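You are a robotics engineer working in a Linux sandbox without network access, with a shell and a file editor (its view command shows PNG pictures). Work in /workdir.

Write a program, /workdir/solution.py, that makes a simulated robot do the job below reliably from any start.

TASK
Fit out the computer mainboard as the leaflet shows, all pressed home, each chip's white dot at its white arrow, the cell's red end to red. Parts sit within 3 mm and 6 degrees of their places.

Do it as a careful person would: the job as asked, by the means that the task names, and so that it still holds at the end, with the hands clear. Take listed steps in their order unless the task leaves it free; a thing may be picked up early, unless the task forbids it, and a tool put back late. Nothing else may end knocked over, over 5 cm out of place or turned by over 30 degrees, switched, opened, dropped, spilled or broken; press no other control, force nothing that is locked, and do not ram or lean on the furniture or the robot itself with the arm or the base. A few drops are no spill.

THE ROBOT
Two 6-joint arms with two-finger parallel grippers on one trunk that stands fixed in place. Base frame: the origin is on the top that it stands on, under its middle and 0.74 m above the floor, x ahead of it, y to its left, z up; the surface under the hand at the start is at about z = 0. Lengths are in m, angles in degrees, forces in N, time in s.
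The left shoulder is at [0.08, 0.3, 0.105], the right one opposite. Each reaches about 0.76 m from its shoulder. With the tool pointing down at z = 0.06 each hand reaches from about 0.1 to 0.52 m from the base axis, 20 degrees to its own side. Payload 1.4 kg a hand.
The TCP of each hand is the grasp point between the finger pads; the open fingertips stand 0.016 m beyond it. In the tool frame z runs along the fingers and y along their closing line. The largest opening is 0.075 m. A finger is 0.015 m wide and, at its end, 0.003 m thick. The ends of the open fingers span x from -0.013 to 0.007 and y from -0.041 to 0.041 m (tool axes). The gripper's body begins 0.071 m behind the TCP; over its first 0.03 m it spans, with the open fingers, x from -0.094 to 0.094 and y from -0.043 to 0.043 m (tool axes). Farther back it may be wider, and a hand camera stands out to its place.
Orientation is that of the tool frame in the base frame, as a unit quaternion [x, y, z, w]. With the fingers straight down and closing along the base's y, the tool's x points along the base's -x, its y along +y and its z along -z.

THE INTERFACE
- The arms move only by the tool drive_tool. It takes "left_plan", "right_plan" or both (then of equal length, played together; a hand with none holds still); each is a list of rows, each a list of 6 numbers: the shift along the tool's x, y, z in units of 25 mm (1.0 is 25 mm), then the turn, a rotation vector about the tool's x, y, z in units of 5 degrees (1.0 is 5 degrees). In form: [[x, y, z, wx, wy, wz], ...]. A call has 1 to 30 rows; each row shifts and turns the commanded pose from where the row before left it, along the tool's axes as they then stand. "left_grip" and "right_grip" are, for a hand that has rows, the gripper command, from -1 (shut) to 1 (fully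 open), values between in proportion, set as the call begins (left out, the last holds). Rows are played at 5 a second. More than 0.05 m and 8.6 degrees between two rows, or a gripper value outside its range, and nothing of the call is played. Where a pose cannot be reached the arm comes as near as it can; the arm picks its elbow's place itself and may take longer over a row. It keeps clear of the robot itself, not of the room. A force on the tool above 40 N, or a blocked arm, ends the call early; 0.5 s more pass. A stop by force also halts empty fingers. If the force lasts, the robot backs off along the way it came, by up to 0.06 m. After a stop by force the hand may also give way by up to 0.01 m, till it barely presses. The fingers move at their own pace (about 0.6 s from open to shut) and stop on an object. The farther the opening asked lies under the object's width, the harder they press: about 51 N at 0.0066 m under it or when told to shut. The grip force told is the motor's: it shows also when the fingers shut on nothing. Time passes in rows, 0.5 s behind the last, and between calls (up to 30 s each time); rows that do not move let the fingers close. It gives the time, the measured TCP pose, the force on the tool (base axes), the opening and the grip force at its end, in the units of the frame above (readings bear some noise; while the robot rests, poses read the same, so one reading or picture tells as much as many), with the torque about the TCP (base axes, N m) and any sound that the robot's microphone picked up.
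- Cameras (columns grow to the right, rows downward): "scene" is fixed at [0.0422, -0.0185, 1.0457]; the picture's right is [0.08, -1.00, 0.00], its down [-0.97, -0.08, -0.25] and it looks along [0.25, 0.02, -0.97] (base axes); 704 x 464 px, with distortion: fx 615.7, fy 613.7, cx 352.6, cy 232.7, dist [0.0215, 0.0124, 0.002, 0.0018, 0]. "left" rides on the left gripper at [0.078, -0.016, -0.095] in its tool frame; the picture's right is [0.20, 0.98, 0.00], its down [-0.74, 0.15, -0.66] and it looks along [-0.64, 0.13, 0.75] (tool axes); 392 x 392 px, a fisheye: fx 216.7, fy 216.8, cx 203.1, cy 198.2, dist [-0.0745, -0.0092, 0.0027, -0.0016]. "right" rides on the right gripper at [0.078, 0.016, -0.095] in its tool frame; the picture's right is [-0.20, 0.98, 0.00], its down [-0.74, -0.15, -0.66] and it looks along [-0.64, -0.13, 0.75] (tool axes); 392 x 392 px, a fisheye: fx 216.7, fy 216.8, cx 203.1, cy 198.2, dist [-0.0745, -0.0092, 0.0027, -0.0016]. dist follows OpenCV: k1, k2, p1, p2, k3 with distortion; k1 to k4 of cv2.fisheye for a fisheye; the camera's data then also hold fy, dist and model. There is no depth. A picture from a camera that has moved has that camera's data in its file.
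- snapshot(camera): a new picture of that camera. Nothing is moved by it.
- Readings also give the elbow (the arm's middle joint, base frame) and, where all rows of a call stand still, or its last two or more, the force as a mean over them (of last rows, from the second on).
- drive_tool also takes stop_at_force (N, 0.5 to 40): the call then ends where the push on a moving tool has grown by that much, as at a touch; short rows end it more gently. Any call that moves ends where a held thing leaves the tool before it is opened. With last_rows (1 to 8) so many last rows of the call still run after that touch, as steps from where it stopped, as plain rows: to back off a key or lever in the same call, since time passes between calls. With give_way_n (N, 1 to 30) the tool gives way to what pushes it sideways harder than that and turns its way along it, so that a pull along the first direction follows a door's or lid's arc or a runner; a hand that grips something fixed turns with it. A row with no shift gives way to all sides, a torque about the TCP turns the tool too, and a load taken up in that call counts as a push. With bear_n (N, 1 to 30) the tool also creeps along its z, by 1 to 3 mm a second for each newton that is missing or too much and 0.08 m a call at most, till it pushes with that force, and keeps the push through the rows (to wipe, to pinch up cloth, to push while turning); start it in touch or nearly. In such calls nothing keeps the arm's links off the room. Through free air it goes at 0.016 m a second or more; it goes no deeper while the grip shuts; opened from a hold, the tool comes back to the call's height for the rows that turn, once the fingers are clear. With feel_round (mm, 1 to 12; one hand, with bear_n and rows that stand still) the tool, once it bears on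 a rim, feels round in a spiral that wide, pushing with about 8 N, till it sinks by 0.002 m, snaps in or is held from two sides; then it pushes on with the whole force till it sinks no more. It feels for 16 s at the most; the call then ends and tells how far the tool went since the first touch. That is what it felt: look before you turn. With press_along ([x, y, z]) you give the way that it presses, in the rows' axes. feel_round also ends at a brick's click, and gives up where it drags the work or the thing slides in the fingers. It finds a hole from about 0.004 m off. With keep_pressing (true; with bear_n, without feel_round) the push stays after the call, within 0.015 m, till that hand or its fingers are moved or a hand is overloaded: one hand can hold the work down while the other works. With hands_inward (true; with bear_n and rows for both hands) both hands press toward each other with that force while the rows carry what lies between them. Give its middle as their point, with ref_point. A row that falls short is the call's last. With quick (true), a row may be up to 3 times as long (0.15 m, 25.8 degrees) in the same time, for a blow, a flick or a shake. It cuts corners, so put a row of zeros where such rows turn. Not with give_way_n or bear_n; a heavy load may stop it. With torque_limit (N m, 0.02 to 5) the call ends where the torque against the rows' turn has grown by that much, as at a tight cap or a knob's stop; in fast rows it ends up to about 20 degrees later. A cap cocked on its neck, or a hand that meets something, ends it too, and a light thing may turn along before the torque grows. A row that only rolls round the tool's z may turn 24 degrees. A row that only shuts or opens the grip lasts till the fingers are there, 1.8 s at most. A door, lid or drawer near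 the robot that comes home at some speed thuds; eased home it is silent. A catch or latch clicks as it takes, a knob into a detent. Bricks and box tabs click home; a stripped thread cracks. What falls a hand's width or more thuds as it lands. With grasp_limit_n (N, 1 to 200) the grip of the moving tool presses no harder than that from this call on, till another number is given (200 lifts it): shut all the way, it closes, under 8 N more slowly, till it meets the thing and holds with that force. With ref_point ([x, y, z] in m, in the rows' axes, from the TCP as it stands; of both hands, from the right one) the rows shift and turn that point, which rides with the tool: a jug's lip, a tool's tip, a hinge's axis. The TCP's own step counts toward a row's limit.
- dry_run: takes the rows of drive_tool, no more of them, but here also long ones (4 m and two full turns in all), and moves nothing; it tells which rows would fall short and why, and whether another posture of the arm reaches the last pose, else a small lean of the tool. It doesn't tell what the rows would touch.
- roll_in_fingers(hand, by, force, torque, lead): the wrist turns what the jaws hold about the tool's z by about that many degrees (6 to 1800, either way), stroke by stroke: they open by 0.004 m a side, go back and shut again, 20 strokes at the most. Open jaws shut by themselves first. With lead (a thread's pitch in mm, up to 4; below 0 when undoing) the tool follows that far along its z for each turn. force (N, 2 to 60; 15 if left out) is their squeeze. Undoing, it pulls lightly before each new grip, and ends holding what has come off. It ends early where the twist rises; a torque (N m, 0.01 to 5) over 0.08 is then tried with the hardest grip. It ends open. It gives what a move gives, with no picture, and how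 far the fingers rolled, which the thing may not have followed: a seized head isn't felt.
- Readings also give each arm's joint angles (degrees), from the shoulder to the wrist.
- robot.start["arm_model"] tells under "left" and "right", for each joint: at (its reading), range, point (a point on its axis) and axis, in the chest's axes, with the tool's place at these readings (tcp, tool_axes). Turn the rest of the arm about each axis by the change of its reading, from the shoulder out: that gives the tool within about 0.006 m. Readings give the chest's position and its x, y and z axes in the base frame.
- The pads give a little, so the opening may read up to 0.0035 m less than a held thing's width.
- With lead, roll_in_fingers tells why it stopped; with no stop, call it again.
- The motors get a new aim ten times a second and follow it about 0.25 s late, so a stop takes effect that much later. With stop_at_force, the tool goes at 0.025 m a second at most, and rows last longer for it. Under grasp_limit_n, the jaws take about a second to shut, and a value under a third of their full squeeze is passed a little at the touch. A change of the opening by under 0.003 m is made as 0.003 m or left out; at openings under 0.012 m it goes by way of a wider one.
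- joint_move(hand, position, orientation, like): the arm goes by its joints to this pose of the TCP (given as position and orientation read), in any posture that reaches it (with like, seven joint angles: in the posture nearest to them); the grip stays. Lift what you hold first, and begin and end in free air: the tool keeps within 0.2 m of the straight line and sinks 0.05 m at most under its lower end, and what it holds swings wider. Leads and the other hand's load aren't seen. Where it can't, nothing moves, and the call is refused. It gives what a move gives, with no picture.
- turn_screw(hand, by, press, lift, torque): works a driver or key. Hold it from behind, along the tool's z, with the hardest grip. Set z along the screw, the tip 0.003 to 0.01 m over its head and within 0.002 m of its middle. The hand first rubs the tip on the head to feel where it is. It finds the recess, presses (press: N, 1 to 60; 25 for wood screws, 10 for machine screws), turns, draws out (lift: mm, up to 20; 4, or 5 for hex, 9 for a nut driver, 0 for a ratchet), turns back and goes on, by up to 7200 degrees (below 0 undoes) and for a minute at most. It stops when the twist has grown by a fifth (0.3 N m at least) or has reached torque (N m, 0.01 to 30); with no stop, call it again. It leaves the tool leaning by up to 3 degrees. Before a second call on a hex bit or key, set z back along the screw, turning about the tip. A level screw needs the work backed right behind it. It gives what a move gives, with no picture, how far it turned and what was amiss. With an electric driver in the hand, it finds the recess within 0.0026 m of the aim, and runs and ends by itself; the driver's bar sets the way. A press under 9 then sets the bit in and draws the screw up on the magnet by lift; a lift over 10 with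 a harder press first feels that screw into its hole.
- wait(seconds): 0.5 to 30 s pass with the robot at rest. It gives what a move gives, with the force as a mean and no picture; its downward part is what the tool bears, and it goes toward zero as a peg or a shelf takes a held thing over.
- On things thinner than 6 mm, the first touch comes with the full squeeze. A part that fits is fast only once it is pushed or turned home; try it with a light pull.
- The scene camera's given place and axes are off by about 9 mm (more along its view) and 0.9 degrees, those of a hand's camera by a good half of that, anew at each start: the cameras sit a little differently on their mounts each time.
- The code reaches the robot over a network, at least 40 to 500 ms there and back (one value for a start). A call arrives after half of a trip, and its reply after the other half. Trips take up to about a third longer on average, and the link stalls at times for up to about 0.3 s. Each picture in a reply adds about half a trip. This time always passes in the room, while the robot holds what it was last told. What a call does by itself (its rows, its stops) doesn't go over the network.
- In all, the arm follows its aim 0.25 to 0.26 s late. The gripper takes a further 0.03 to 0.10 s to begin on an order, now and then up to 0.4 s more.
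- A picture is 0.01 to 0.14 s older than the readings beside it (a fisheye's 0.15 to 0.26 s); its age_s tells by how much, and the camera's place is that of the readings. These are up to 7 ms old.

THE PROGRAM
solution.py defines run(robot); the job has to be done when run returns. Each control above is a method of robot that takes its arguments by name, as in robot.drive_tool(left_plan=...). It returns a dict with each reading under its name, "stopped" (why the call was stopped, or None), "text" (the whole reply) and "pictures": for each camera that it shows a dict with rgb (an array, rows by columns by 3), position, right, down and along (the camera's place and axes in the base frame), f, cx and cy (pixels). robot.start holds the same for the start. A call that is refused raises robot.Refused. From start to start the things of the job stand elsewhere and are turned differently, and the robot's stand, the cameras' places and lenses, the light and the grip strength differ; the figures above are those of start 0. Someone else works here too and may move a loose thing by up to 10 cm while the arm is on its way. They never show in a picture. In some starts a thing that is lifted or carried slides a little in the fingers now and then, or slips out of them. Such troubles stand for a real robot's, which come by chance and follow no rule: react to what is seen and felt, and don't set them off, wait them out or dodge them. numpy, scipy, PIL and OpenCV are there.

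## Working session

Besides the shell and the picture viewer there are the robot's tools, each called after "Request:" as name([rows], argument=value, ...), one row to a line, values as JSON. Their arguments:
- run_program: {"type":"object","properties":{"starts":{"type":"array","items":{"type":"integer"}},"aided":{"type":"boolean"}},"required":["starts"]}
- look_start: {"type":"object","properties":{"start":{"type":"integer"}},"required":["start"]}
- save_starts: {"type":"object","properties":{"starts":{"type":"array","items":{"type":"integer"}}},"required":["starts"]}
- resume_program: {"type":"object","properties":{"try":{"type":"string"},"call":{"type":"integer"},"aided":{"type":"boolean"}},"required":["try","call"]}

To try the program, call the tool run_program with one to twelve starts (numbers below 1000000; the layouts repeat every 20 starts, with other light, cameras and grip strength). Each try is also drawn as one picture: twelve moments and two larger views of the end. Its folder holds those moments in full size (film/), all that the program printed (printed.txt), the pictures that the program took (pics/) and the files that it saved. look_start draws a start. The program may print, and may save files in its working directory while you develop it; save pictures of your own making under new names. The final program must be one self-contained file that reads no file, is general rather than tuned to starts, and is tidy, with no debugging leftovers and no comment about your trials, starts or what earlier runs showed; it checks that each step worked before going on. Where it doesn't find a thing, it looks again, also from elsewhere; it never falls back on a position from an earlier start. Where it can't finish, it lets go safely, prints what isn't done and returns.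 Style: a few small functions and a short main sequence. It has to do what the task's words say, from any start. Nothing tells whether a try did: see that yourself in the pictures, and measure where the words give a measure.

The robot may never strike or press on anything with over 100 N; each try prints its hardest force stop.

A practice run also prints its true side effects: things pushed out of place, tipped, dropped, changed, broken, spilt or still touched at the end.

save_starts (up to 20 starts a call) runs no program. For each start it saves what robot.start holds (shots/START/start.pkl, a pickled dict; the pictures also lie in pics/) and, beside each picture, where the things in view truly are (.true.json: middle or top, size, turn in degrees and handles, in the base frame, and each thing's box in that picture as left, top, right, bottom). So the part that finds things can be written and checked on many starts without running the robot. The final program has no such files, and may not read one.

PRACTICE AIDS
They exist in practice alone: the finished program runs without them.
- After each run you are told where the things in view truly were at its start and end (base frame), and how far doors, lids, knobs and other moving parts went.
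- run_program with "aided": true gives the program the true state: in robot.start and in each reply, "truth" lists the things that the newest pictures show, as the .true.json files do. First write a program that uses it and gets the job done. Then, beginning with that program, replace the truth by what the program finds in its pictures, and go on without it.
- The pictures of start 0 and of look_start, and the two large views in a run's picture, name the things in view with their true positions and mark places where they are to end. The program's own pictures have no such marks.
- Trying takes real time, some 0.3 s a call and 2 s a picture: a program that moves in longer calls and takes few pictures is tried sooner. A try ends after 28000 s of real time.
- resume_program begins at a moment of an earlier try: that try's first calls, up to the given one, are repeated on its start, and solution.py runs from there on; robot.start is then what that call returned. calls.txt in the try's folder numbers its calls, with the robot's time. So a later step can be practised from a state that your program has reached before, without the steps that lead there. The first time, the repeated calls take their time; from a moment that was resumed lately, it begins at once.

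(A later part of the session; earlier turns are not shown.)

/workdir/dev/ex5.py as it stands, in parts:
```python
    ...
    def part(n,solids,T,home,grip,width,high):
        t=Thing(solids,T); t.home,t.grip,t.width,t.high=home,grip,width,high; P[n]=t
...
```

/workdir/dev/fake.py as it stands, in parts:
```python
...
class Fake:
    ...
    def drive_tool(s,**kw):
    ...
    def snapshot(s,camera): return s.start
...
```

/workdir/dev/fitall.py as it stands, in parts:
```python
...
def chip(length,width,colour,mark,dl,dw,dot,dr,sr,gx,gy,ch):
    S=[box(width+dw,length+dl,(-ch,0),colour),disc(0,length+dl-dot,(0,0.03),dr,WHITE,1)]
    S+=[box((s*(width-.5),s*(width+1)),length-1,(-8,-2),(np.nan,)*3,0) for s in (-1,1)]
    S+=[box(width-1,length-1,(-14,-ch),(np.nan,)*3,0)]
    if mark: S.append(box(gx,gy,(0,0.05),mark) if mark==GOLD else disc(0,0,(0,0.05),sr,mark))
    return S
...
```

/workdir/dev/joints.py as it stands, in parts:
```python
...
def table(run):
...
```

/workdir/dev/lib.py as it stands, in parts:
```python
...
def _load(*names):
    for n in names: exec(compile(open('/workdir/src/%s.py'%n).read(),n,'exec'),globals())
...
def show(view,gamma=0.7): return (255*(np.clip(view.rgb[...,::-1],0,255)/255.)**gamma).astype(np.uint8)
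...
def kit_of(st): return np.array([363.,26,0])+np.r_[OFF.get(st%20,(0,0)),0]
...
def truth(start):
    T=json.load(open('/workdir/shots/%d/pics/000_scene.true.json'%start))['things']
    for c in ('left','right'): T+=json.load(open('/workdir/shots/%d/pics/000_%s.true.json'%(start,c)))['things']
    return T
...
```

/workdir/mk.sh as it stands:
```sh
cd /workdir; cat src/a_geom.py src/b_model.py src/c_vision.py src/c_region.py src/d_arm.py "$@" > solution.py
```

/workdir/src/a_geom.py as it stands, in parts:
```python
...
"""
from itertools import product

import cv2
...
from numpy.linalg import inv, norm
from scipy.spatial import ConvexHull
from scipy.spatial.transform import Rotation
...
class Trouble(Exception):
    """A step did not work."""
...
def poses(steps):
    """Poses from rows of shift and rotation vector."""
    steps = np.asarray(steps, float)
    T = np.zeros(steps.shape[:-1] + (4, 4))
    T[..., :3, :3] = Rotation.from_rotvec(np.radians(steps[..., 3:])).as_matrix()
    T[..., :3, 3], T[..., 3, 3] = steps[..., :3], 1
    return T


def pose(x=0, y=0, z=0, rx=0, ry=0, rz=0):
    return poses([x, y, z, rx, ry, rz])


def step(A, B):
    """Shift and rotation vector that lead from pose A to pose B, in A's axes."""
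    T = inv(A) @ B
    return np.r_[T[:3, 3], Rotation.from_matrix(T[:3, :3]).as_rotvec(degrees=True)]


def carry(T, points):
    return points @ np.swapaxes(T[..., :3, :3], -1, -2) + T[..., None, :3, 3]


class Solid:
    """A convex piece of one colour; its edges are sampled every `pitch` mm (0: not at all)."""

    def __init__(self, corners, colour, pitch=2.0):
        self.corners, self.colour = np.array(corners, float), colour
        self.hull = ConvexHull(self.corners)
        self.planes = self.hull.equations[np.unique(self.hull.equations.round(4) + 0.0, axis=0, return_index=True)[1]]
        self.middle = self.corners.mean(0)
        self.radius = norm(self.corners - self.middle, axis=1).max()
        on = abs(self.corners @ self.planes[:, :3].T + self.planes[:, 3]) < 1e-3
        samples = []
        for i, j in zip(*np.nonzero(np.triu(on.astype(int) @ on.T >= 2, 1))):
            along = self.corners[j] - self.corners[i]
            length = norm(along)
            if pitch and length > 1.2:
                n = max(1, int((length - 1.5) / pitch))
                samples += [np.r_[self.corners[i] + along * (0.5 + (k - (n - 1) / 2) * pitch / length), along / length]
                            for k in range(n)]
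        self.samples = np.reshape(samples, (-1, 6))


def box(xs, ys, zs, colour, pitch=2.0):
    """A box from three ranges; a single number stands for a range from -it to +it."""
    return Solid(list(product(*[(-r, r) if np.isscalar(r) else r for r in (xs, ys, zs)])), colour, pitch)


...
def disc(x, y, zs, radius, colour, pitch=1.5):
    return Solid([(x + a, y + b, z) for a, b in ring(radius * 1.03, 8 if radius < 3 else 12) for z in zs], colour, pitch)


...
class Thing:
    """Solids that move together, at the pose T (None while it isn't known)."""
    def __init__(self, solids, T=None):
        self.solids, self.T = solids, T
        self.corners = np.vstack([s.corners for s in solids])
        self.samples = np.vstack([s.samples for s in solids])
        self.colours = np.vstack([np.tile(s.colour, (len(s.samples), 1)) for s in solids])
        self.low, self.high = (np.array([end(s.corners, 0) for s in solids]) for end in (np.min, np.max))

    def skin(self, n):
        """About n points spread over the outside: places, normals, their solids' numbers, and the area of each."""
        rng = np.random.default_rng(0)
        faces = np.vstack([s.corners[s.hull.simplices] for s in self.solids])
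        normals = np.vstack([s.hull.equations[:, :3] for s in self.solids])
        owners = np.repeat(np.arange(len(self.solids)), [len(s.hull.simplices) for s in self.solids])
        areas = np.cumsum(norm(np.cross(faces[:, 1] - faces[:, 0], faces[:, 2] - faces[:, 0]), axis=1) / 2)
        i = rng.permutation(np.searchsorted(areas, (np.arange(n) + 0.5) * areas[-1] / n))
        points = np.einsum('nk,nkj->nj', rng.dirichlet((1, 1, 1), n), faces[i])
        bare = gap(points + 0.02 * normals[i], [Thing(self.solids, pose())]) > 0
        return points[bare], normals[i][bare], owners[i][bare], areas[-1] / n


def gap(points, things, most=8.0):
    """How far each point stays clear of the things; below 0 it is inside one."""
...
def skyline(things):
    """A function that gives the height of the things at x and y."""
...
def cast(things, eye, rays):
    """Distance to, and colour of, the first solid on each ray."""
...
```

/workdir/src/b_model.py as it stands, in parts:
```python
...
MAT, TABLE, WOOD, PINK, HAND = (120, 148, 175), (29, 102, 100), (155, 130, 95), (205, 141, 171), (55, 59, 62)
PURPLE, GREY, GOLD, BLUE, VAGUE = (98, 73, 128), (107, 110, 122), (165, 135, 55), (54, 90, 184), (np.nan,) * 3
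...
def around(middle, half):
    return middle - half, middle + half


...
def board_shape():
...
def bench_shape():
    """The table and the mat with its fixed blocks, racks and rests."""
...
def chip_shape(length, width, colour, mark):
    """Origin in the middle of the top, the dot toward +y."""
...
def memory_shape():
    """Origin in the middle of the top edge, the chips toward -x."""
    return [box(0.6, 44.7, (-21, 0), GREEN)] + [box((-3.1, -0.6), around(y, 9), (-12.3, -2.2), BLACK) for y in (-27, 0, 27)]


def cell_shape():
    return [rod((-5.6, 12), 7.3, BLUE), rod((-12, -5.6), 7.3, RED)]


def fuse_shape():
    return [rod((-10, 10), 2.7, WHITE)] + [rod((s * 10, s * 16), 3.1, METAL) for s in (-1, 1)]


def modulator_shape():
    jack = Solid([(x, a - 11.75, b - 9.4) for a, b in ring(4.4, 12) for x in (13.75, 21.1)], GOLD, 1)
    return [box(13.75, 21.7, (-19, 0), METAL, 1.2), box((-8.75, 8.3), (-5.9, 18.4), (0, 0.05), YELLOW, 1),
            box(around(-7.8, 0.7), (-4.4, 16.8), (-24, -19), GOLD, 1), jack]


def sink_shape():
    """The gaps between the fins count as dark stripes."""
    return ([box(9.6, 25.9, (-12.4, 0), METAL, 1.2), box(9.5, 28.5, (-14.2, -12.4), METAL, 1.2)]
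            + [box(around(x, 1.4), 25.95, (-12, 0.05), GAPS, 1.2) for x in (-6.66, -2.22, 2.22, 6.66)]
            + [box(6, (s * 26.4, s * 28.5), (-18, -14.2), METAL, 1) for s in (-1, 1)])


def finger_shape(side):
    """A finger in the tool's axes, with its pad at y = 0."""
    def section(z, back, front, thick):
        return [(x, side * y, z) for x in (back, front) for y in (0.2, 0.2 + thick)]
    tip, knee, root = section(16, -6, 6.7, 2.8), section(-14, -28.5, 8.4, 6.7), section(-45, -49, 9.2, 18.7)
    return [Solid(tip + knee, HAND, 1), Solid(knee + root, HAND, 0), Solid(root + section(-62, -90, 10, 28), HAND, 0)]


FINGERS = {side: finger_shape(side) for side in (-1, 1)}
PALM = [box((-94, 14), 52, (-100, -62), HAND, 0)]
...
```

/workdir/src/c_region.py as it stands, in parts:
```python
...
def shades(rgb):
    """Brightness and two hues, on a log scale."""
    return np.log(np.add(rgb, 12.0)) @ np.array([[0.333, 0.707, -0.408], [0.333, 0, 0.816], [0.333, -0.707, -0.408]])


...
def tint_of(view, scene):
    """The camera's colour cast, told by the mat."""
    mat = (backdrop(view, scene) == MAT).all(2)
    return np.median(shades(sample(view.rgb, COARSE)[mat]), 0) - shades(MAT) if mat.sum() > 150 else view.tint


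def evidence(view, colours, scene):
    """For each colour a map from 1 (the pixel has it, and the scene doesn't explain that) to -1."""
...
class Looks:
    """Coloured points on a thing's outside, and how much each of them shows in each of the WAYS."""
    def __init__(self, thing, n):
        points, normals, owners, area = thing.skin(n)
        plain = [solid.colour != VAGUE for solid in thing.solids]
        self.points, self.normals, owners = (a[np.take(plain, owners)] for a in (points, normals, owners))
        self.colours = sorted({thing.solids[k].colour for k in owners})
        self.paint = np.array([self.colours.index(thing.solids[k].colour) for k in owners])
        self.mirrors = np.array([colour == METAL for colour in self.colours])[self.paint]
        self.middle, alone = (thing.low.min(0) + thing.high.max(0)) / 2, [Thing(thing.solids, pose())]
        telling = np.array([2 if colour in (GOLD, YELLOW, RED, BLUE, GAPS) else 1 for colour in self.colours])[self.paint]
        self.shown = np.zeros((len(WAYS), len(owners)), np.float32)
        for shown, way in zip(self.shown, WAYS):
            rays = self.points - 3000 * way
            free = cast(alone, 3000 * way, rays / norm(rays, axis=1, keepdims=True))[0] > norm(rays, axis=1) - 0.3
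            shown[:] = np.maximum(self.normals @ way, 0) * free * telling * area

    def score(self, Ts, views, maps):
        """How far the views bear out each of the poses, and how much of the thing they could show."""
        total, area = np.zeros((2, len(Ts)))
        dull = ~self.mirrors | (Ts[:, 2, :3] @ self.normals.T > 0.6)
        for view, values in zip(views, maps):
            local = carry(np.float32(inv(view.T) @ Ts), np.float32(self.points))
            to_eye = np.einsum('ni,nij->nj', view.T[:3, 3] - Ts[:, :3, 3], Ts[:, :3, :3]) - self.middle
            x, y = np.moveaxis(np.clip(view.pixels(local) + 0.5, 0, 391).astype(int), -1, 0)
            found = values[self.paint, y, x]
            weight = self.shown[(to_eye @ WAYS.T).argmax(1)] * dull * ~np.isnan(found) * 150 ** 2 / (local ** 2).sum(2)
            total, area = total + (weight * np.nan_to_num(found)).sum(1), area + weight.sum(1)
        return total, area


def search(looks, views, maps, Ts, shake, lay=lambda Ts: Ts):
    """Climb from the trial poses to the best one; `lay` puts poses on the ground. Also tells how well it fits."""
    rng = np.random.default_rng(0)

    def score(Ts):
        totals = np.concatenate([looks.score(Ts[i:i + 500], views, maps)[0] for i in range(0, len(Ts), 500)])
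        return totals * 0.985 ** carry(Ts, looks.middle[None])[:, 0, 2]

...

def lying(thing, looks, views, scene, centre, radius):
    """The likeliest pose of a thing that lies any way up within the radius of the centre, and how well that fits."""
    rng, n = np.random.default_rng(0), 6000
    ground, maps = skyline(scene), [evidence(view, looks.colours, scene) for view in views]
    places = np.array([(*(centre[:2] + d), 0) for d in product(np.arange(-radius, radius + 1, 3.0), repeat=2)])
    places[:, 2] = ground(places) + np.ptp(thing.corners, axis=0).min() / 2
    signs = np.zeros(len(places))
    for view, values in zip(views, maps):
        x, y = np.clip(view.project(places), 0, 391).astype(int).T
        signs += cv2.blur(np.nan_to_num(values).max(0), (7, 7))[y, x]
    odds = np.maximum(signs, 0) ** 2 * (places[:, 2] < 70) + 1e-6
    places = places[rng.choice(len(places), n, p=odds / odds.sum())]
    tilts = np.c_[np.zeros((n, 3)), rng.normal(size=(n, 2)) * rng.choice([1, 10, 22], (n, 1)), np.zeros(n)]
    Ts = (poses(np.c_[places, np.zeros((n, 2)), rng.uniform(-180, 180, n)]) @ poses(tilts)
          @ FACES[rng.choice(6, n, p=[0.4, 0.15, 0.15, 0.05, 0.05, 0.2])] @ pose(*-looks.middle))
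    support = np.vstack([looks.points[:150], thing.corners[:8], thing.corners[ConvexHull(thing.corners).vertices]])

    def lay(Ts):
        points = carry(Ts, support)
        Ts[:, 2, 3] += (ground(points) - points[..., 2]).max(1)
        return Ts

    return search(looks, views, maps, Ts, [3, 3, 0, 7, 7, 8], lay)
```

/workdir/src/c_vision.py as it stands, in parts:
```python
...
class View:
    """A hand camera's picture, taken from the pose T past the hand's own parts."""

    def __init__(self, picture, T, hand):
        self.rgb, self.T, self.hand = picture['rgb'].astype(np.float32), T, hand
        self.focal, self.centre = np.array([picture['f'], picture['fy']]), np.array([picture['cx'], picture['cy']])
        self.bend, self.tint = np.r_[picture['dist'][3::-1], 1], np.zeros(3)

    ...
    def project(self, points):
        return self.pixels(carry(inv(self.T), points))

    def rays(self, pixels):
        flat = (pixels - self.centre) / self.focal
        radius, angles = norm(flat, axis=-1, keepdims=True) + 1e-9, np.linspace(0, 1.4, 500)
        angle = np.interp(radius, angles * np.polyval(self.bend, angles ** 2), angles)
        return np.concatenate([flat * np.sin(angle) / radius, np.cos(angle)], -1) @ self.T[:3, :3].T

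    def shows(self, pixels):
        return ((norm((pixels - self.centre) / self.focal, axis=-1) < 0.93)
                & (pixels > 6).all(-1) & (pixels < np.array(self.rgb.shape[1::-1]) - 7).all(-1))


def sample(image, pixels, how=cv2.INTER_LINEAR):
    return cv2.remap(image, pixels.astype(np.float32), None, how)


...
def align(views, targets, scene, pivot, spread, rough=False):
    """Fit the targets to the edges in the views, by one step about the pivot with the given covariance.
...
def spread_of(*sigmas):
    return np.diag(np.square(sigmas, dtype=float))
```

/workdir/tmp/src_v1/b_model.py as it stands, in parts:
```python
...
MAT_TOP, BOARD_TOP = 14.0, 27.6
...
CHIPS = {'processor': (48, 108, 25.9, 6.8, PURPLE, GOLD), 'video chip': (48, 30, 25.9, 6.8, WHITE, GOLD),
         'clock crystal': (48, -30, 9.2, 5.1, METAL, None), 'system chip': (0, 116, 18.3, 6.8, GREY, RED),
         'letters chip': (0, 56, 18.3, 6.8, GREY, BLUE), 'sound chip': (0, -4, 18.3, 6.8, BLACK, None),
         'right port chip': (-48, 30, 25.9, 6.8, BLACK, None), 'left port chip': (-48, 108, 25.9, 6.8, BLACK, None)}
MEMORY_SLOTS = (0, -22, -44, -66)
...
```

View /workdir/tmp/m.png

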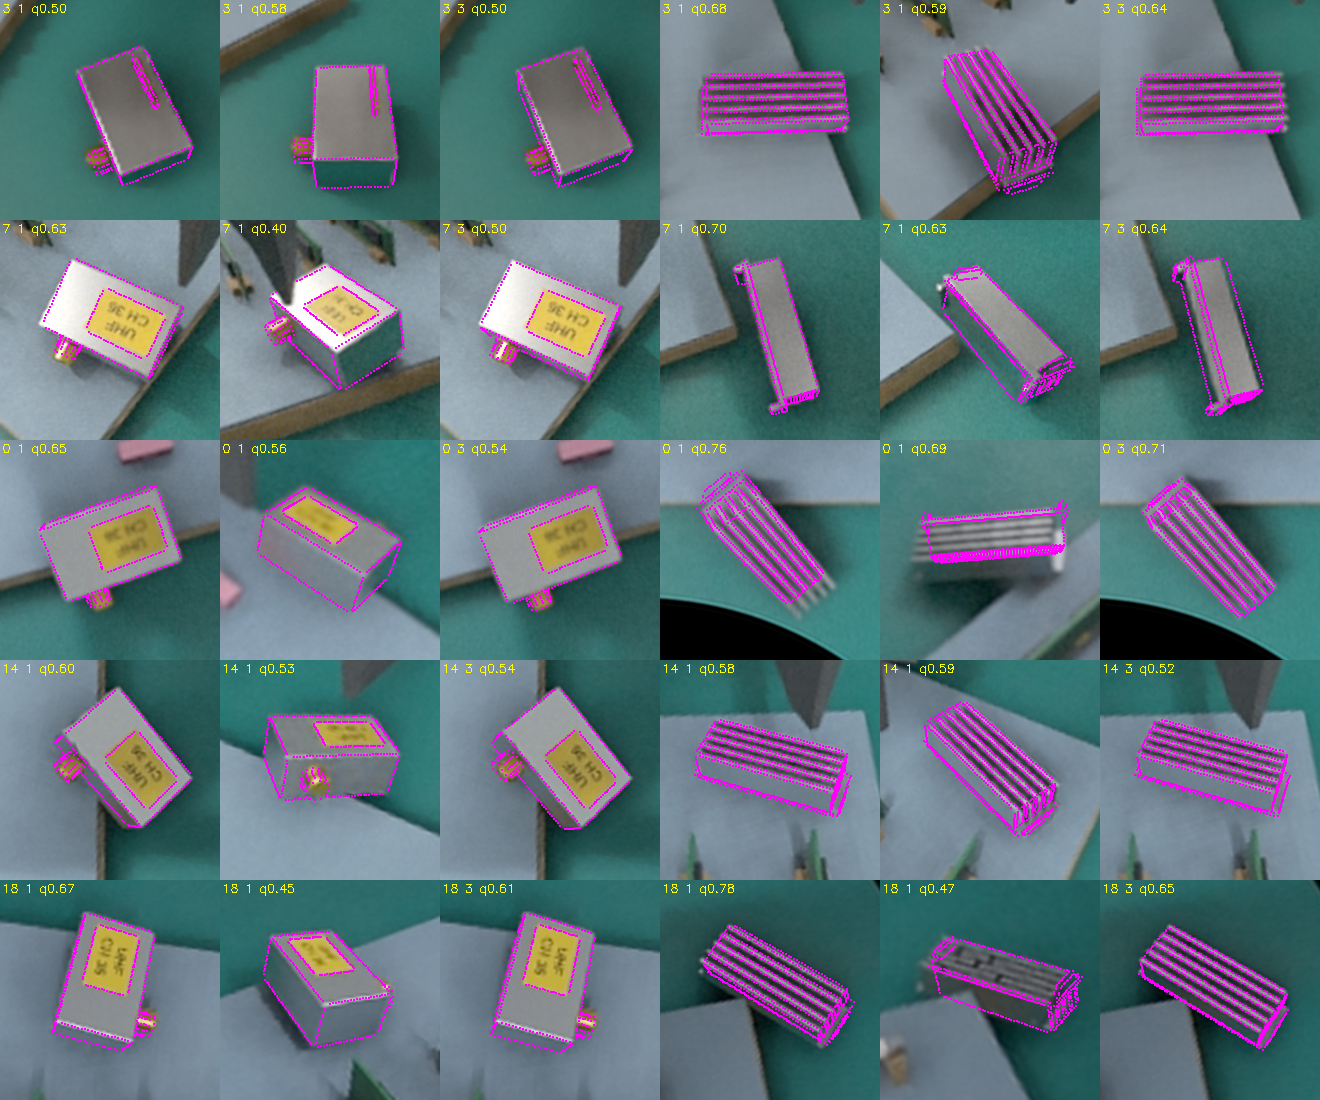

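```bash
cd /workdir; mkdir -p tmp/src_v2; cp src/*.py tmp/src_v2/; python - <<'E'
s=open('src/a_geom.py').read()
s=s.replace("from itertools import product\n","from collections import namedtuple\nfrom copy import copy\nfrom itertools import product\n")
s=s.replace("from scipy.spatial import ConvexHull","from scipy.optimize import linear_sum_assignment\nfrom scipy.spatial import ConvexHull")
s=s.replace("""    def skin(self, n):""","""    def at(self, T):
        other = copy(self)
        other.T = T
        return other

    def skin(self, n):""")
s=s.replace("""        self.low, self.high = (np.array([end(s.corners, 0) for s in solids]) for end in (np.min, np.max))
""","""        self.low, self.high = (np.array([end(s.corners, 0) for s in solids]) for end in (np.min, np.max))
        self.middle = (self.low.min(0) + self.high.max(0)) / 2
""")
s=s.replace("[Thing(self.solids, pose())]) > 0","[self.at(pose())]) > 0")
s=s.replace("""class Solid:""","""def about(pivot, by):
    \"\"\"The motion that makes a step in the pivot's axes.\"\"\"
    return pivot @ poses(by) @ inv(pivot)


class Solid:""")
open('src/a_geom.py','w').write(s)

s=open('src/c_region.py').read()
s=s.replace("self.middle, alone = (thing.low.min(0) + thing.high.max(0)) / 2, [Thing(thing.solids, pose())]","self.middle, alone = thing.middle, [thing.at(pose())]")
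a=s.index("    def score(Ts):\n        totals"); b=s.index("def lying")
s=s[:a]+'''    def rate(Ts):
        totals = np.concatenate([looks.score(Ts[i:i + 500], views, maps)[0] for i in range(0, len(Ts), 500)])
        return totals, carry(Ts, looks.middle[None])[:, 0]

    Ts = lay(Ts)
    totals, middles = rate(Ts)
    for keep, size in ((60, 1), (50, 0.8), (40, 0.6), (25, 0.5), (15, 0.4), (10, 0.3), (6, 0.2), (3, 0.12), (1, 0.08)):
        best = np.argsort(-totals * 0.985 ** middles[:, 2])[:keep]
        steps = rng.normal(size=(20 + 200 // keep, len(best), 6)) * shake * size
        steps[0] = 0
        pivots = poses(np.c_[middles[best], np.zeros((len(best), 3))])
        Ts = lay((about(pivots, steps) @ Ts[best]).reshape(-1, 4, 4))
        totals, middles = rate(Ts)
        heirs = (totals * 0.96 ** middles[:, 2]).reshape(-1, len(best)).argmax(0) * len(best) + np.arange(len(best))
        Ts, totals, middles = Ts[heirs], totals[heirs], middles[heirs]
    return Ts[0], looks.quality(Ts, views, maps)[0]


'''+s[b:]
s=s.replace("""        return total, area

""","""        return total, area

    def quality(self, Ts, views, maps):
        total, area = self.score(Ts, views, maps)
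        return total / (area + 30)

""")
s+='''KIT = Looks(Thing(board_shape() + bench_shape()[1:]), 2500)


def find_kit(views, centre, radius, turns):
    """The pose of the mat with the board on it, within the radius of the centre, and how well that fits."""
    maps = [evidence(view, KIT.colours, [Thing(bench_shape()[:1], pose())]) for view in views]
    shifts = np.arange(-radius, radius + 1, 20)
    Ts = poses([(centre[0] + x, centre[1] + y, 0, 0, 0, turn) for x, y, turn in product(shifts, shifts, turns)])
    return search(KIT, views, maps, Ts, [10, 10, 0, 0, 0, 1.5])


def dot_lead(chip, views):
    """How much more a chip's +y end than its other end shows a light dot and a dark notch, in percent."""
    length, marks = chip.high[0, 1], {1: [], -1: []}
    for view, end in product(views, marks):
        points = carry(chip.T, np.array([(x, end * (length - y), 0) for y in (5.7, 4.9, 4.1, 2, 1.5, 1)
                                         for x in (-0.6, 0, 0.6, -3.8, -3, 3, 3.8)]))
        pixels, distance = view.project(points), norm(points[0] - view.T[:3, 3])
        if distance < 210 and view.shows(pixels).all() and cast(view.hand, view.T[:3, 3], view.rays(pixels))[0].min() > distance:
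            light = 100 * shades(sample(view.rgb, pixels.reshape(6, 7, 2), cv2.INTER_CUBIC).clip(0))[..., 0]
            excess = light[:, :3].mean(1) - light[:, 3:].mean(1)
            marks[end].append(excess[:3].mean() - excess[3:].mean())
    return sum(end * sum(found) / (len(found) + 0.5) for end, found in marks.items())


'''
open('src/c_region.py','w').write(s)
s=open('src/a_geom.py').read()
s=s.replace("""    T[..., :3, :3] = Rotation.from_rotvec(np.radians(steps[..., 3:])).as_matrix()
""","""    T[..., :3, :3] = Rotation.from_rotvec(np.radians(steps[..., 3:]).reshape(-1, 3)).as_matrix().reshape(T[..., :3, :3].shape)
""")
open('src/a_geom.py','w').write(s)

s=open('src/b_model.py').read()
a=s.index("FINGERS = {side")
s=s[:a]+'''FINGERS = {side: Thing(finger_shape(side)) for side in (-1, 1)}
PALM = Thing([box((-94, 14), 52, (-100, -62), HAND, 0)])
TIP = 16.4


def hand_at(T, opening):
    return [FINGERS[side].at(T @ pose(y=side * opening / 2)) for side in (-1, 1)] + [PALM.at(T)]


def trunk_shape(other_side):
    """The camera's pole, the arms' feet and the other arm at rest, in the robot's base frame."""
    y = 300 * other_side
    return ([disc(0, 0, (0, 900), 55, VAGUE, 0), box((0, 510), around(y, 65), (170, 420), VAGUE, 0),
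             box((290, 510), around(y, 65), (85, 170), VAGUE, 0)]
            + [disc(60, s * 300, (0, 160), 52, VAGUE, 0) for s in (-1, 1)]
            + [box((10, 110), (s * 160, s * 385), (0, 6), VAGUE, 0) for s in (-1, 1)])


'''
open('src/b_model.py','w').write(s)
E
cat > src/d_arm.py <<'E'
# ---------------------------------------------------------------- arms

FINGER_POINTS = np.vstack([FINGERS[1].corners, Thing(FINGERS[1].solids[:1]).skin(300)[0], FINGERS[1].skin(120)[0],
                           FINGERS[1].samples[abs(FINGERS[1].samples[:, 2] - 16) < 0.1, :3]])
BODY = Thing([box(96, 55, (-135, -69), HAND, 16), disc(-44, 0, (-270, -135), 60, HAND, 25)])
BODY_POINTS = np.vstack([BODY.corners, BODY.samples[:, :3], BODY.skin(300)[0]])


def hand_room(Ts, opening, things, load=np.zeros((0, 3)), most=8.0):
    """For each tool pose, how far hand and load stay clear of the things, less a margin that grows up the hand."""
    points = np.vstack([(FINGER_POINTS + [0, opening / 2, 0]) * [1, side, 1] for side in (-1, 1)] + [BODY_POINTS, load])
    gaps = gap(carry(Ts, points).reshape(-1, 3), things, most).reshape(len(Ts), -1)
    return np.where(gaps < most, gaps - np.clip(0.06 * (TIP - points[:, 2]), 0, 5), most).min(1)


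def upright(x, y, z, yaw, lean=0):
    """The tool pointing down, turned by yaw and leaning about its closing line."""
    return pose(x, y, z, rz=yaw) @ pose(ry=180 + lean)


def pose_from(place, turn):
    T = np.eye(4)
    T[:3, :3], T[:3, 3] = turn.as_matrix(), np.multiply(place, 1000)
    return T


class Arm:
    """An arm whose joint offsets, wrist error, stand and base-joint play are learnt from each picture."""

    JITTER = spread_of(0.5, 0.5, 0.5, 0.2, 0.2, 0.2)
    STAND_DOUBT = spread_of(*[0] * 12, 10, 10, 2, 0.4, 0.4, 2, 0)
    STIFFNESS = np.array([1.4, 1.4, 1.4, 0.175, 0.175, 0.175])  # N m per degree

    def __init__(self, robot, side, scene):
        self.robot, self.side, self.scene, self.sign = robot, side, scene, 1 if side == 'left' else -1
        model, chest = robot.start['arm_model'][side], robot.start['chest position']
        self.used = np.flatnonzero(np.any(model['axis'], axis=1))
        self.zero, self.limits, axes, points = (np.array(model[k], float)[self.used] for k in ('at', 'range', 'axis', 'point'))
        self.axes, self.points = axes / norm(axes, axis=1, keepdims=True), (points + chest) * 1000
        self.tool = pose_from(np.add(model['tcp'], chest), Rotation.from_matrix(np.transpose(model['tool_axes'])))
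        self.stand, self.errors, self.local = pose(), np.r_[np.zeros(18), -0.12], pose()
        self.doubt = spread_of(*[1.5] * 6, 2, 2, 2, 0.4, 0.4, 0.4, 0, 0, 2, 0, 0, 0, 0.04) + self.STAND_DOUBT
        self.joints, self.play, self.tint, self.trunk = self.zero, 0, np.zeros(3), Thing(trunk_shape(-self.sign))
        self.part, self.held = None, None
        self.note(robot.start)
        self.aim = self.parked = self.joints
        picture = robot.start['pictures'][side]
        turn = Rotation.from_matrix(np.transpose([picture[k] for k in ('right', 'down', 'along')]))
        self.mount = inv(self.chain(self.joints)[0]) @ pose_from(picture['position'], turn)

    def chain(self, joints):
        """The tool's pose as the motors tell it, and its Jacobian in the tool's axes."""
        links = poses(np.c_[np.zeros((6, 3)), self.axes * (joints - self.zero)[:, None]])
        links[:, :3, 3] = self.points - np.einsum('nij,nj->ni', links[:, :3, :3], self.points)
        for i in range(1, 6):
            links[i] = links[i - 1] @ links[i]
        T = links[5] @ self.tool
        axes = np.einsum('nij,nj->ni', links[:, :3, :3], self.axes)
        levers = T[:3, 3] - np.einsum('nij,nj->ni', links[:, :3, :3], self.points) - links[:, :3, 3]
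        return T, np.c_[np.radians(np.cross(axes, levers)) @ T[:3, :3], axes @ T[:3, :3]].T

    def solve(self, T, joints):
        """Joint angles for a pose as the motors tell it, or None."""
        for _ in range(16):
            reached, jacobian = self.chain(joints)
            miss = step(reached, T)
            if abs(miss).max() < 0.005:
                return np.r_[joints[:5], (joints[5] + 180) % 360 - 180]
            change = np.linalg.solve(jacobian.T @ jacobian + 1e-4 * np.eye(6), jacobian.T @ miss)
            joints = joints + change * min(1, 40 / abs(change).max())
        return None

    def slack(self, errors):
        return errors[:6] + np.r_[errors[18] * self.play, np.zeros(5)]

    def model(self, joints, errors):
        return poses(errors[12:18]) @ self.stand @ self.chain(joints + self.slack(errors))[0] @ poses(errors[6:12])

    @property
    def T(self):
        """Where the tool truly is."""
        return self.model(self.joints, self.errors) @ self.local

    def allows(self, joints, margin=0.0):
        return joints is not None and (abs(joints - self.limits.mean(1)) < np.ptp(self.limits, axis=1) / 2 - margin).all()

    def joints_for(self, T, margin=0.5):
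        """The readings at which the tool truly has the pose T, or None where that is out of reach."""
        told = inv(poses(self.errors[12:18]) @ self.stand) @ T @ inv(poses(self.errors[6:12]) @ self.local)
        swing = np.degrees(np.arctan2(*(told[1::-1, 3] - self.points[0, 1::-1])))
        roll = (swing - np.degrees(np.arctan2(-told[0, 1], told[1, 1])) + 180) % 360 - 180
        if abs(roll) > 150 or norm(told[:2, 3] - self.points[0, :2]) > 680:
            return None
        joints = self.solve(told, np.array([swing, 25, 78, 77, 90, roll]))
        if joints is not None:
            joints = joints - self.slack(self.errors)
        return joints if self.allows(joints, margin) else None

    def push(self, joints, point, force):
        """How far the command must lead the joints for a point of the tool to press straight down with the force."""
        T, jacobian = self.chain(joints + self.errors[:6])
        down = -force * T[2, :3]
        return (np.degrees(down) @ jacobian[:3] + np.cross(point, down) @ jacobian[3:]) / 1000 / self.STIFFNESS

    def surroundings(self, but=None):
        return self.scene.known(but) + [self.trunk.at(self.stand)]

    def note(self, reply):
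        """Take in a reply's readings."""
        read = pose_from(reply[self.side + '_position'], Rotation.from_quat(reply[self.side + '_orientation']))
        told = np.array(reply[self.side + '_joint angles'])[self.used]
        joints = self.solve(read, told)
        joints = told if joints is None else joints
        self.play, self.joints = np.clip(self.play + (joints[0] - self.joints[0]) / 0.15, -1, 1), joints
        self.opening, self.text = reply[self.side + '_opening'] * 1000, reply['text']

    def drive(self, *stops, opening=None, pace=35, rest=2):
        """Move the command through these joint angles and let it rest; a stop on the way is trouble."""
        stops = [self.aim] + [np.clip(joints, self.limits[:, 0] + 0.3, self.limits[:, 1] - 0.3) for joints in stops]
        path = [self.chain(self.aim)[0]]
        for first, last in zip(stops, stops[1:]):
            whole = step(path[-1], self.chain(last)[0])
            n = np.ceil(max(norm(whole[:3]) / pace, norm(whole[3:]) / 7.8, abs(last - first).max() / 12))
            path += [self.chain(joints)[0] for joints in np.linspace(first, last, int(n) + 1)[1:]]
        rows = [(step(A, B) / [25, 25, 25, 5, 5, 5]).round(6).tolist() for A, B in zip(path, path[1:])] + [[0] * 6] * rest
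        grip = {} if opening is None else {self.side + '_grip': float(np.clip(opening / 37.5 - 1, -1, 1))}
        for i in range(0, len(rows), 30):
            reply = self.robot.drive_tool(**{self.side + '_plan': rows[i:i + 30]}, **grip)
            self.note(reply)
            if reply['stopped'] or 'out of reach' in self.text:
                self.aim = self.joints
                raise Trouble(f'the {self.side} arm was stopped ({reply["stopped"]})')
        self.aim = stops[-1]

    def goal(self, T):
        joints = self.joints_for(T)
        if joints is None:
            raise Trouble(f'out of the {self.side} arm\'s reach')
        return joints

    def go(self, T, **options):
        """A short move to the pose T."""
        self.drive(self.goal(T), **options)

    def rise(self, height, **options):
        """Go straight up, or where the arm can't do that, tip it back at the shoulder."""
        joints = self.joints_for(pose(z=height) @ self.T)
        self.drive(self.joints - [0, height / 6, 0, 0, 0, 0] if joints is None else joints, **options)

    def settle(self, T, within, tries):
        """Work the tool to the pose T against the joints' friction; `within` is given in the board's axes."""
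        for _ in range(tries):
            miss = step(self.T, T).reshape(2, 3) @ self.T[:3, :3].T
            if (abs(miss.ravel()) < within).all():
                return
            goal = self.goal(T)
            self.drive(goal + np.clip(self.aim - self.joints, -1.5, 1.5), rest=1)

    def travel(self, goal, opening=None):
        """A long move to these joint angles, by the lowest way that keeps clear of everything."""
        (first, _), (last, _) = self.chain(self.joints), self.chain(goal)
        whole = step(first, last)
        n = int(max(norm(whole[:3]) / 32, norm(whole[3:]) / 7, abs(goal - self.joints)[5] / 7)) + 2
        bent, straight = np.linspace(self.joints, goal, n), []
        for joints, place in zip(bent, np.linspace(first[:3, 3], last[:3, 3], n)):
            T = self.chain(joints)[0]
            T[:3, 3] = place
            straight.append(self.solve(T, joints))
        ways = [np.array(straight), bent] if all(self.allows(joints) for joints in straight) else [bent]
        load = carry(self.held, self.part.corners) if self.part else np.zeros((0, 3))
        width = self.opening if opening is None else opening
        best, least = None, np.inf
        for lift, way in product((0, 4, 8, 13, 20), ways):
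            if lift < least:
                way = way - [0, lift, 0, 0, 0, 0]
                Ts = np.array([self.model(joints, self.errors) for a, b in zip(way, way[1:])
                               for joints in np.linspace(a, b, 3, endpoint=False)])
                cost = lift + 2 * np.maximum(7 - hand_room(Ts, width, self.surroundings(), load, 12.0), 0).sum()
                best, least = (way, cost) if cost < least else (best, least)
        self.drive(*best, goal, opening=opening, pace=42)

    def put(self, view):
        """Give a view the hand's present pose."""
        T = self.T
        view.T, view.tint = T @ self.mount, self.tint
        view.hand = hand_at(T, self.opening) + [self.trunk.at(self.stand)] + ([self.part.at(T @ self.held)] if self.part else [])
        return view

    def snap(self):
        return self.put(View(self.robot.snapshot(camera=self.side)['pictures'][self.side]))

    def learn(self, view):
        """Learn from the known things in a view where the hand truly is; tells the share and number of edges that fit."""
        self.local, known = pose(), self.scene.known()
        guess = self.T
        slopes = np.transpose([step(guess, self.model(self.joints, self.errors + 0.01 * e)) for e in np.eye(19)]) / 0.01
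        spread = slopes @ self.doubt @ slopes.T + self.JITTER
        off, left, fit, count = align([self.put(view)], known, known, guess, spread, np.trace(spread) > 6)
        if fit > 0.4:
            gain = self.doubt @ slopes.T @ inv(spread)
            self.errors = self.errors - gain @ off
            self.doubt = self.doubt - gain @ (spread - left) @ gain.T
            self.local = inv(self.T) @ guess @ inv(poses(off))
        return fit, count

    def look(self, view=None):
        """Take a picture and learn from it. Where it fits badly, see whether the mat lies elsewhere."""
        view, before = view or self.snap(), dict(vars(self))
        view.fit, count = self.learn(view)
        if view.fit < 0.5:
            first = dict(vars(self))
            vars(self).update(before)
            shift, _ = find_kit([self.put(view)], (0, 0), 100, (0,))
            self.stand, self.doubt = inv(shift) @ self.stand, self.doubt + self.STAND_DOUBT
            fit, more = self.learn(view)
            if fit > 0.5 and more > 1.25 * count + 40:
                view.fit = fit
            else:
                vars(self).update(first)
        if view.fit > 0.4:
            self.tint = tint_of(self.put(view), self.scene.known())
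        self.scene.views.append(self.put(view))
        return view

    def fit_fingers(self, view):
        """Set the camera's place on the hand by where the fingers show."""
        hand, view.hand = view.hand, []
        off, _, fit, _ = align([view], hand[:2], self.scene.known() + hand, self.T, spread_of(4, 4, 4, 0.1, 0.1, 0.1), True)
        if fit > 0.3:
            self.mount = inv(poses(off)) @ self.mount
        return fit > 0.3


E
python - <<'E'
s=open('/workdir/src/c_vision.py').read()
s=s.replace("""    def __init__(self, picture, T, hand):
        self.rgb, self.T, self.hand = picture['rgb'].astype(np.float32), T, hand
""","""    def __init__(self, picture, T=None, hand=()):
        self.rgb, self.T, self.hand, self.fit = picture['rgb'].astype(np.float32), T, hand, 0
""")
open('/workdir/src/c_vision.py','w').write(s)
E
grep -n "fingers" runs/00[67]*/printed.txt | cut -c1-120
```

```text
runs/006_start0/printed.txt:1:fingers [-2.85 -1.36  5.46  0.01 -0.   -0.01] 0.91
runs/006_start0/printed.txt:2:fingers [-2.6  -1.48  5.4  -0.   -0.01 -0.01] 0.84
runs/006_start0/printed.txt:3:fingers [-2.12 -1.83  4.36  0.01 -0.   -0.01] 0.94
runs/006_start0/printed.txt:7:fingers [-2.74 -1.67  2.9   0.01  0.   -0.01] 0.74
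runs/006_start0/printed.txt:8:fingers [-2.59 -1.6   2.92  0.02  0.01 -0.01] 0.77
runs/006_start0/printed.txt:9:fingers [-1.81 -1.09  1.49  0.01  0.   -0.  ] 0.88
runs/006_start14/printed.txt:1:fingers [-0.16 -5.49 -6.98  0.   -0.   -0.  ] 0.71
runs/006_start14/printed.txt:2:fingers [-0.05 -5.47 -6.89 -0.   -0.    0.01] 0.81
runs/006_start14/printed.txt:3:fingers [ 0.02 -5.48 -6.61 -0.01 -0.01  0.  ] 0.82
runs/006_start14/printed.txt:7:fingers [ 4.89 -1.81 -2.47  0.03  0.01 -0.02] 0.82
runs/006_start14/printed.txt:8:fingers [ 4.81 -1.83 -2.11  0.02  0.   -0.01] 0.79
runs/006_start14/printed.txt:9:fingers [ 5.29 -1.46 -3.19  0.02  0.   -0.  ] 0.91
runs/007_start3/printed.txt:1:fingers [-1.49  1.82 -3.87  0.   -0.   -0.01] 0.95
runs/007_start3/printed.txt:5:fingers [-1.07 -1.    3.81  0.    0.    0.01] 0.85
runs/007_start7/printed.txt:1:fingers [-2.51 -1.15  4.91 -0.01 -0.    0.  ] 0.94
runs/007_start7/printed.txt:5:fingers [ 3.85 -1.9   0.09  0.    0.    0.01] 0.82
```

```bash
cd /workdir; cat > src/e_plan.py <<'E'
# ---------------------------------------------------------------- parts, and how to take hold of them

# A pair of faces to pinch: their middle, the tool's yaw (0: closing along y), the width, and how far beyond
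# that middle the fingertips go at best and at least.
Faces = namedtuple('Faces', 'middle yaw width deepest shallowest')
Grip = namedtuple('Grip', 'T width cost')  # the tool's pose in the part's axes
HALF_TURN, HOVER, GAPE = pose(rz=180), 35, 10
ON_REST, LOOSE = spread_of(1.2, 1.2, 0.1, 0.1, 0.1, 1.2), spread_of(2, 2, 1.5, 2.5, 2.5, 2.5)


class Part(Thing):
    """A thing to be fitted at one of its homes, from where it is clear of its socket `rise` mm higher up."""

    def __init__(self, name, kind, solids, homes, rise, faces, needs=None):
        super().__init__(solids)
        self.name, self.kind, self.homes, self.rise, self.faces, self.needs = name, kind, homes, rise, faces, needs
        self.looks, self.done, self.last, self.spread, self.since = Looks(self, 400), False, None, None, 0

    def lay(self, T, spread=None):
        """Note where it lies; a spread says that this is measured well enough for gripping."""
        if self.kind in ('cell', 'fuse') and abs(T[2, 1]) < 0.8:
            T = T @ pose(ry=np.degrees(np.arctan2(T[2, 0], T[2, 2])))
        self.T, self.last, self.spread = T, T, spread

    @property
    def pivot(self):
        return pose(*carry(self.last, self.middle[None])[0])


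class Scene:
    """All that is known to be on the table, and the pictures taken so far."""

    RESTS = {'chip': [pose(x, y, 28.8) for x, y in ((30, 232.3), (-40, 320.3), (-110, 320.3), (-40, 232.3),
                                                    (30, 320.3), (100, 232.3), (100, 320.3), (-110, 232.3))],
             'memory': [pose(-1 - 39.08 * i, -255.7, 14, ry=-3.57) @ pose(z=21) for i in range(4)],
             'fuse': [pose(118.3, -320.9, 27.3)], 'cell': [pose(114.7, -235.5, 26.9)]}

    def __init__(self):
        self.fixed, self.views = [Thing(shape(), pose()) for shape in (board_shape, bench_shape, room_shape)], []
        self.parts = [Part(name, 'chip', chip_shape(length, width, *paint), [pose(x, y, 37)], 4.2,
                           [Faces((0, 0, -2), 90, 2 * width + 2.2, 1.6, 0), Faces((0, 0, -2.2), 0, 2 * length, 1.6, 0)])
                      for name, (x, y, length, width, *paint) in CHIPS.items()]
        self.parts += [Part(f'memory module {i + 1}', 'memory', memory_shape(), [pose(x, -95, 49)], 5.6,
                            [Faces((-1.25, 0, -7), 90, 3.8, 3, -1)]) for i, x in enumerate(MEMORY_SLOTS)]
        fuse, sink = pose(-50, -23, 35), pose(48, 30, 51)
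        self.parts += [
            Part('fuse', 'fuse', fuse_shape(), [fuse, fuse @ HALF_TURN], 5, [Faces((0, 0, 0), 90, 5.4, 3, 1.2)]),
            Part('cell', 'cell', cell_shape(), [pose(52.1, -68.1, 38.2)], 9.2,
                 [Faces((0, 0, 0), 0, 24, -2, -3.7), Faces((0, 0, 0), 90, 14.6, 3, 1.4)]),
            Part('modulator', 'can', modulator_shape(), [pose(54.2, -119.3, 51.6)], 5,
                 [Faces((0, 0, -9.5), 0, 43.4, 3, -3), Faces((0, 6, -9.5), 90, 27.5, 3, -3)]),
            Part('heat sink', 'sink', sink_shape(), [sink, sink @ HALF_TURN], 4.5,
                 [Faces((0, 0, -7), 90, 19.2, 3, -2), Faces((0, 0, -14), 0, 57, 3, 0)], needs=self.parts[1])]

    def known(self, but=None):
        return self.fixed + [part for part in self.parts if part.T is not None and part is not but]


def slant(T):
    """How far a tool's pose is from pointing straight down."""
    return np.degrees(np.arccos(np.clip(-T[2, 2], -1, 1)))


def grips_on(part, T):
    """The grips from above on a part at the pose T, each as a row from deep to shallow."""
    for (rank, faces), flip, lean in product(enumerate(part.faces), (0, 180), range(-176, 184, 8)):
        G = pose(*faces.middle) @ upright(0, 0, 0, faces.yaw + flip, lean)
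        if slant(T @ G) < 50:
            yield [Grip(G @ pose(z=depth - TIP), faces.width, 12 * rank + 0.5 * slant(T @ G) + 3 * (faces.deepest - depth))
                   for depth in np.arange(faces.deepest, faces.shallowest - 0.1, -0.8)]


def reaches(arm, T, grip, pressing=False):
    """Whether the arm can hold a part at the pose T and above it, with some joint travel to spare."""
    joints = arm.joints_for(T @ grip.T, 3)
    if joints is None or pressing and not arm.allows(joints + arm.push(joints, inv(grip.T)[:3, 3], 25), 0.5):
        return False
    return arm.joints_for(pose(z=20) @ T @ grip.T, 1.5) is not None


def has_room(arm, part, T, grip):
    """Whether the hand can come down on a part at the pose T and shut without meeting anything else."""
    things, H = arm.surroundings(part) + [part.at(T)], T @ grip.T
    return (hand_room(H[None], grip.width + 2.4, things, most=6.0)[0] > 0.8
            and hand_room(np.array([approach(H, by) for by in (0, 10, 22)]), grip.width + GAPE, things, most=6.0).min() > 0.8)


def approach(H, by):
    """The tool's pose H drawn back upward, in the plane of the finger pads."""
    up = H[2, :3] * [1, 0, 1]
    return H @ pose(*by * up / norm(up))


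def deepest_grip(arm, part, row, places):
    return next((grip for grip in row if all(has_room(arm, part, T, grip) for T in places)), None)


def direct_plans(arms, part, T):
    """The ways to take a part from the pose T straight home, as arm, grip and home; the better ones first."""
    options = [(row[0].cost + slant(home @ row[0].T), row, home) for row in grips_on(part, T) for home in part.homes
               if slant(home @ row[0].T) < 41]
    for (cost, row, home), arm in product(sorted(options, key=lambda option: option[0]), arms):
        if reaches(arm, home, row[0], True) and reaches(arm, T, row[0]):
            grip = deepest_grip(arm, part, row, (T, home))
            if grip:
                yield cost + grip.cost - row[0].cost, arm, grip, home


def topple(T):
    """0 for a part that is upright, 1 on its side, 2 upside down."""
    return int(T[2, 2] < 0.6) + int(T[2, 2] < -0.6)


def free_spots(arm, part, turn, rng):
    """Poses, with the given turn but any yaw, in which the part can be set down on bare mat or table."""
    ground = skyline(arm.surroundings(part))
    outline_ = np.array(list(product(np.linspace(-1, 1, 7), repeat=2)))
    corners = carry(turn, part.corners - part.middle)
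    footprint = np.c_[outline_ * (abs(corners[:, :2]).max(0) + 9), np.zeros(len(outline_))]
    spots = poses(np.c_[rng.uniform((-215, -380), (125, 380), (1500, 2)), np.zeros((1500, 3)), rng.uniform(-180, 180, 1500)])
    heights = ground(carry(spots, footprint))
    spots[:, 2, 3] = heights.max(1) - corners[:, 2].min()
    spots = spots[(np.ptp(heights, axis=1) < 0.5) & (heights.max(1) < MAT_TOP + 1)] @ turn @ pose(*-part.middle)
    return spots[np.argsort(norm(spots[:, :2, 3] - part.last[:2, 3] / 2, axis=1) - 8 * heights.max(1)[:1])]


def staging_plans(arms, part):
    """Ways to set a part down more upright, or so that it can then go straight home: arm, grip and pose."""
    rng = np.random.default_rng(len(arms[0].scene.views))
    rows = [(arm, row) for row, arm in product(sorted(grips_on(part, part.T), key=lambda row: row[0].cost), arms)
            if reaches(arm, part.T, row[0]) and has_room(arm, part, part.T, row[-1])]
    for spare, face, (arm, row) in product((0, 10, 20), FACES, rows):
        turns = [face @ row[0].T @ pose(ry=way * spare) @ inv(row[0].T) for way in (-1, 1)]
        turn = min(turns, key=lambda turn: slant(turn @ row[0].T))
        turn[:3, 3] = 0
        if slant(turn @ row[0].T) > 42 or topple(face) >= max(topple(part.T), 1):
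            continue
        for spot in [spot for spot in free_spots(arm, part, turn, rng)[:60] if reaches(arm, spot, row[0])][:12]:
            grip = deepest_grip(arm, part, row, (part.T, spot))
            if grip and (topple(part.T) or any(direct_plans(arms, part, spot))):
                yield arm, grip, spot


def plan(arms, part):
    """The arm, the grip, and the pose to bring the part to: its home, or else a spot on the way there."""
    direct = [way for _, way in zip(range(4), direct_plans(arms, part, part.T))]
    way = min(direct, key=lambda way: way[0])[1:] if direct else next(staging_plans(arms, part), None)
    if way is None:
        raise Trouble('no way to take hold of it')
    return way


E
cat > dev/tplan.py <<'E'
exec(open('/workdir/dev/lib.py').read()); _load('e_plan')
class R: pass
def loose_pose(scene,part,st):
    n={'can':'modulator can','sink':'heat sink'}[part.kind]
    t=[t for t in truth(st) if t['name']==n][0]; c=np.array(t['centre'])*1000-kit_of(st)
    ground=skyline(scene.known(part)); best=None; sup=np.vstack([part.looks.points,part.corners])
    for a in range(0,360,10):
        T=pose(c[0],c[1],0,rz=t['yaw']+90)@poses([0,0,0,t['tilt']*np.cos(np.radians(a)),t['tilt']*np.sin(np.radians(a)),0])@pose(*-part.middle)
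        if t['tilt']>80 and a%180!=90: continue
        P=carry(T,sup); T[2,3]+=(ground(P)-P[:,2]).max(); z=carry(T,part.middle[None])[0,2]
        if best is None or abs(z-c[2])<best[0]: best=(abs(z-c[2]),T)
    return best[1]
scene=Scene()
for st in map(int,sys.argv[1:]):
    r=R(); r.start=pickle.load(open('/workdir/shots/%d/start.pkl'%st,'rb')); arms=[Arm(r,s,scene) for s in('left','right')]
    for a in arms: a.stand=pose(*-kit_of(st))
    for p in scene.parts: p.T=None
    for k,rests in scene.RESTS.items():
        for p,T in zip([p for p in scene.parts if p.kind==k],rests): p.lay(T@HALF_TURN if p.name=='left port chip' else T)
    for p in scene.parts[-2:]: p.lay(loose_pose(scene,p,st))
    out=[]
    for p in scene.parts:
        s=p.name[:4]+p.name[-1]+':'
        for k in range(5):
            t=time.time()
            try: arm,g,T=plan(arms,p)
            except Trouble as e: s+='FAIL(%.0fs)'%(time.time()-t); break
            H=T@g.T; yaw=np.degrees(np.arctan2(-H[0,1],H[1,1])); home=any(T is h for h in p.homes)
            s+='%s%.0f/%.0f y%.0f w%.0f tip%.1f'%(arm.side[0],slant(p.T@g.T),slant(H),yaw,g.width,(g.T@[0,0,TIP,1])[2])+('' if home else ' ->(%.0f %.0f t%.0f) '%(T[0,3],T[1,3],np.degrees(np.arccos(np.clip(T[2,2],-1,1)))))+('[%.0fs]'%(time.time()-t) if time.time()-t>2 else '')
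            if not home:
                F=min(FACES,key=lambda F:-F[2,:3]@T[2,:3]); v=np.cross(F[2,:3],T[2,:3]); T=T@about(pose(*p.middle),np.r_[0,0,0,np.degrees(v)])
            p.lay(T)
            if home: break
        out.append(s)
    print(st,' | '.join(out))
E
python dev/tplan.py 0 2 3 10
```

```text
0 procr:l0/0 y90 w16 tip-3.6 | videp:l0/0 y-90 w16 tip-3.6 | clocl:l8/8 y-90 w12 tip-3.6 | systp:l0/0 y90 w16 tip-3.6 | lettp:l0/0 y-90 w16 tip-3.6 | sounp:l0/0 y-90 w16 tip-3.6 | righp:l0/0 y-90 w16 tip-3.6 | leftp:l0/0 y-90 w16 tip-3.6 | memo1:r4/0 y90 w4 tip-10.0 | memo2:r4/0 y90 w4 tip-10.0 | memo3:r4/0 y90 w4 tip-10.0 | memo4:r4/0 y90 w4 tip-10.0 | fusee:r0/0 y90 w5 tip-3.0 | celll:r8/8 y-0 w24 tip3.6 | modur:r6/16 y-0 w43 tip-8.5 | heatk:FAIL(1s)
2 procr:l0/0 y-90 w16 tip-3.6 | videp:l16/16 y-90 w16 tip-2.8 | clocl:l24/24 y-90 w12 tip-2.0 | systp:l0/0 y-90 w16 tip-3.6 | lettp:l0/0 y-90 w16 tip-3.6 | sounp:l16/16 y-90 w16 tip-2.8 | righp:l0/0 y-90 w16 tip-3.6 | leftp:r0/0 y-0 w52 tip-3.8 | memo1:r4/0 y90 w4 tip-10.0 | memo2:r4/0 y90 w4 tip-10.0 | memo3:r4/0 y90 w4 tip-10.0 | memo4:r4/0 y90 w4 tip-10.0 | fusee:r0/0 y90 w5 tip-3.0 | celll:r0/0 y-0 w24 tip2.8 | modur:r13/0 y-0 w43 tip-8.5 | heatk:r1/16 y90 w19 tip-8.3
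3 procr:l0/0 y90 w16 tip-3.6 | videp:l0/0 y-90 w16 tip-3.6 | clocl:l8/8 y-90 w12 tip-3.6 | systp:l0/0 y90 w16 tip-3.6 | lettp:l0/0 y-90 w16 tip-3.6 | sounp:l0/0 y-90 w16 tip-3.6 | righp:l0/0 y-90 w16 tip-3.6 | leftp:l0/0 y-90 w16 tip-3.6 | memo1:r4/0 y90 w4 tip-10.0 | memo2:r4/0 y90 w4 tip-10.0 | memo3:r4/0 y90 w4 tip-10.0 | memo4:r4/0 y90 w4 tip-10.0 | fusee:r0/0 y90 w5 tip-3.0 | celll:r8/8 y-0 w24 tip3.6 | modur:FAIL(0s) | heatk:r12/16 y90 w19 tip-8.3
10 procr:l0/0 y90 w16 tip-3.6 | videp:l0/0 y90 w16 tip-3.6 | clocl:l0/0 y-90 w12 tip-3.6 | systp:l0/0 y90 w16 tip-3.6 | lettp:l0/0 y90 w16 tip-3.6 | sounp:l0/0 y-90 w16 tip-3.6 | righp:l0/0 y-90 w16 tip-3.6 | leftp:l0/0 y90 w16 tip-3.6 | memo1:r4/0 y90 w4 tip-10.0 | memo2:r4/0 y90 w4 tip-10.0 | memo3:r4/0 y90 w4 tip-10.0 | memo4:r4/0 y90 w4 tip-10.0 | fusee:r0/0 y90 w5 tip-3.0 | celll:r8/8 y-0 w24 tip3.6 | modur:r17/0 y90 w28 tip-8.5 | heatk:l0/0 y-0 w57 tip-17.0
```

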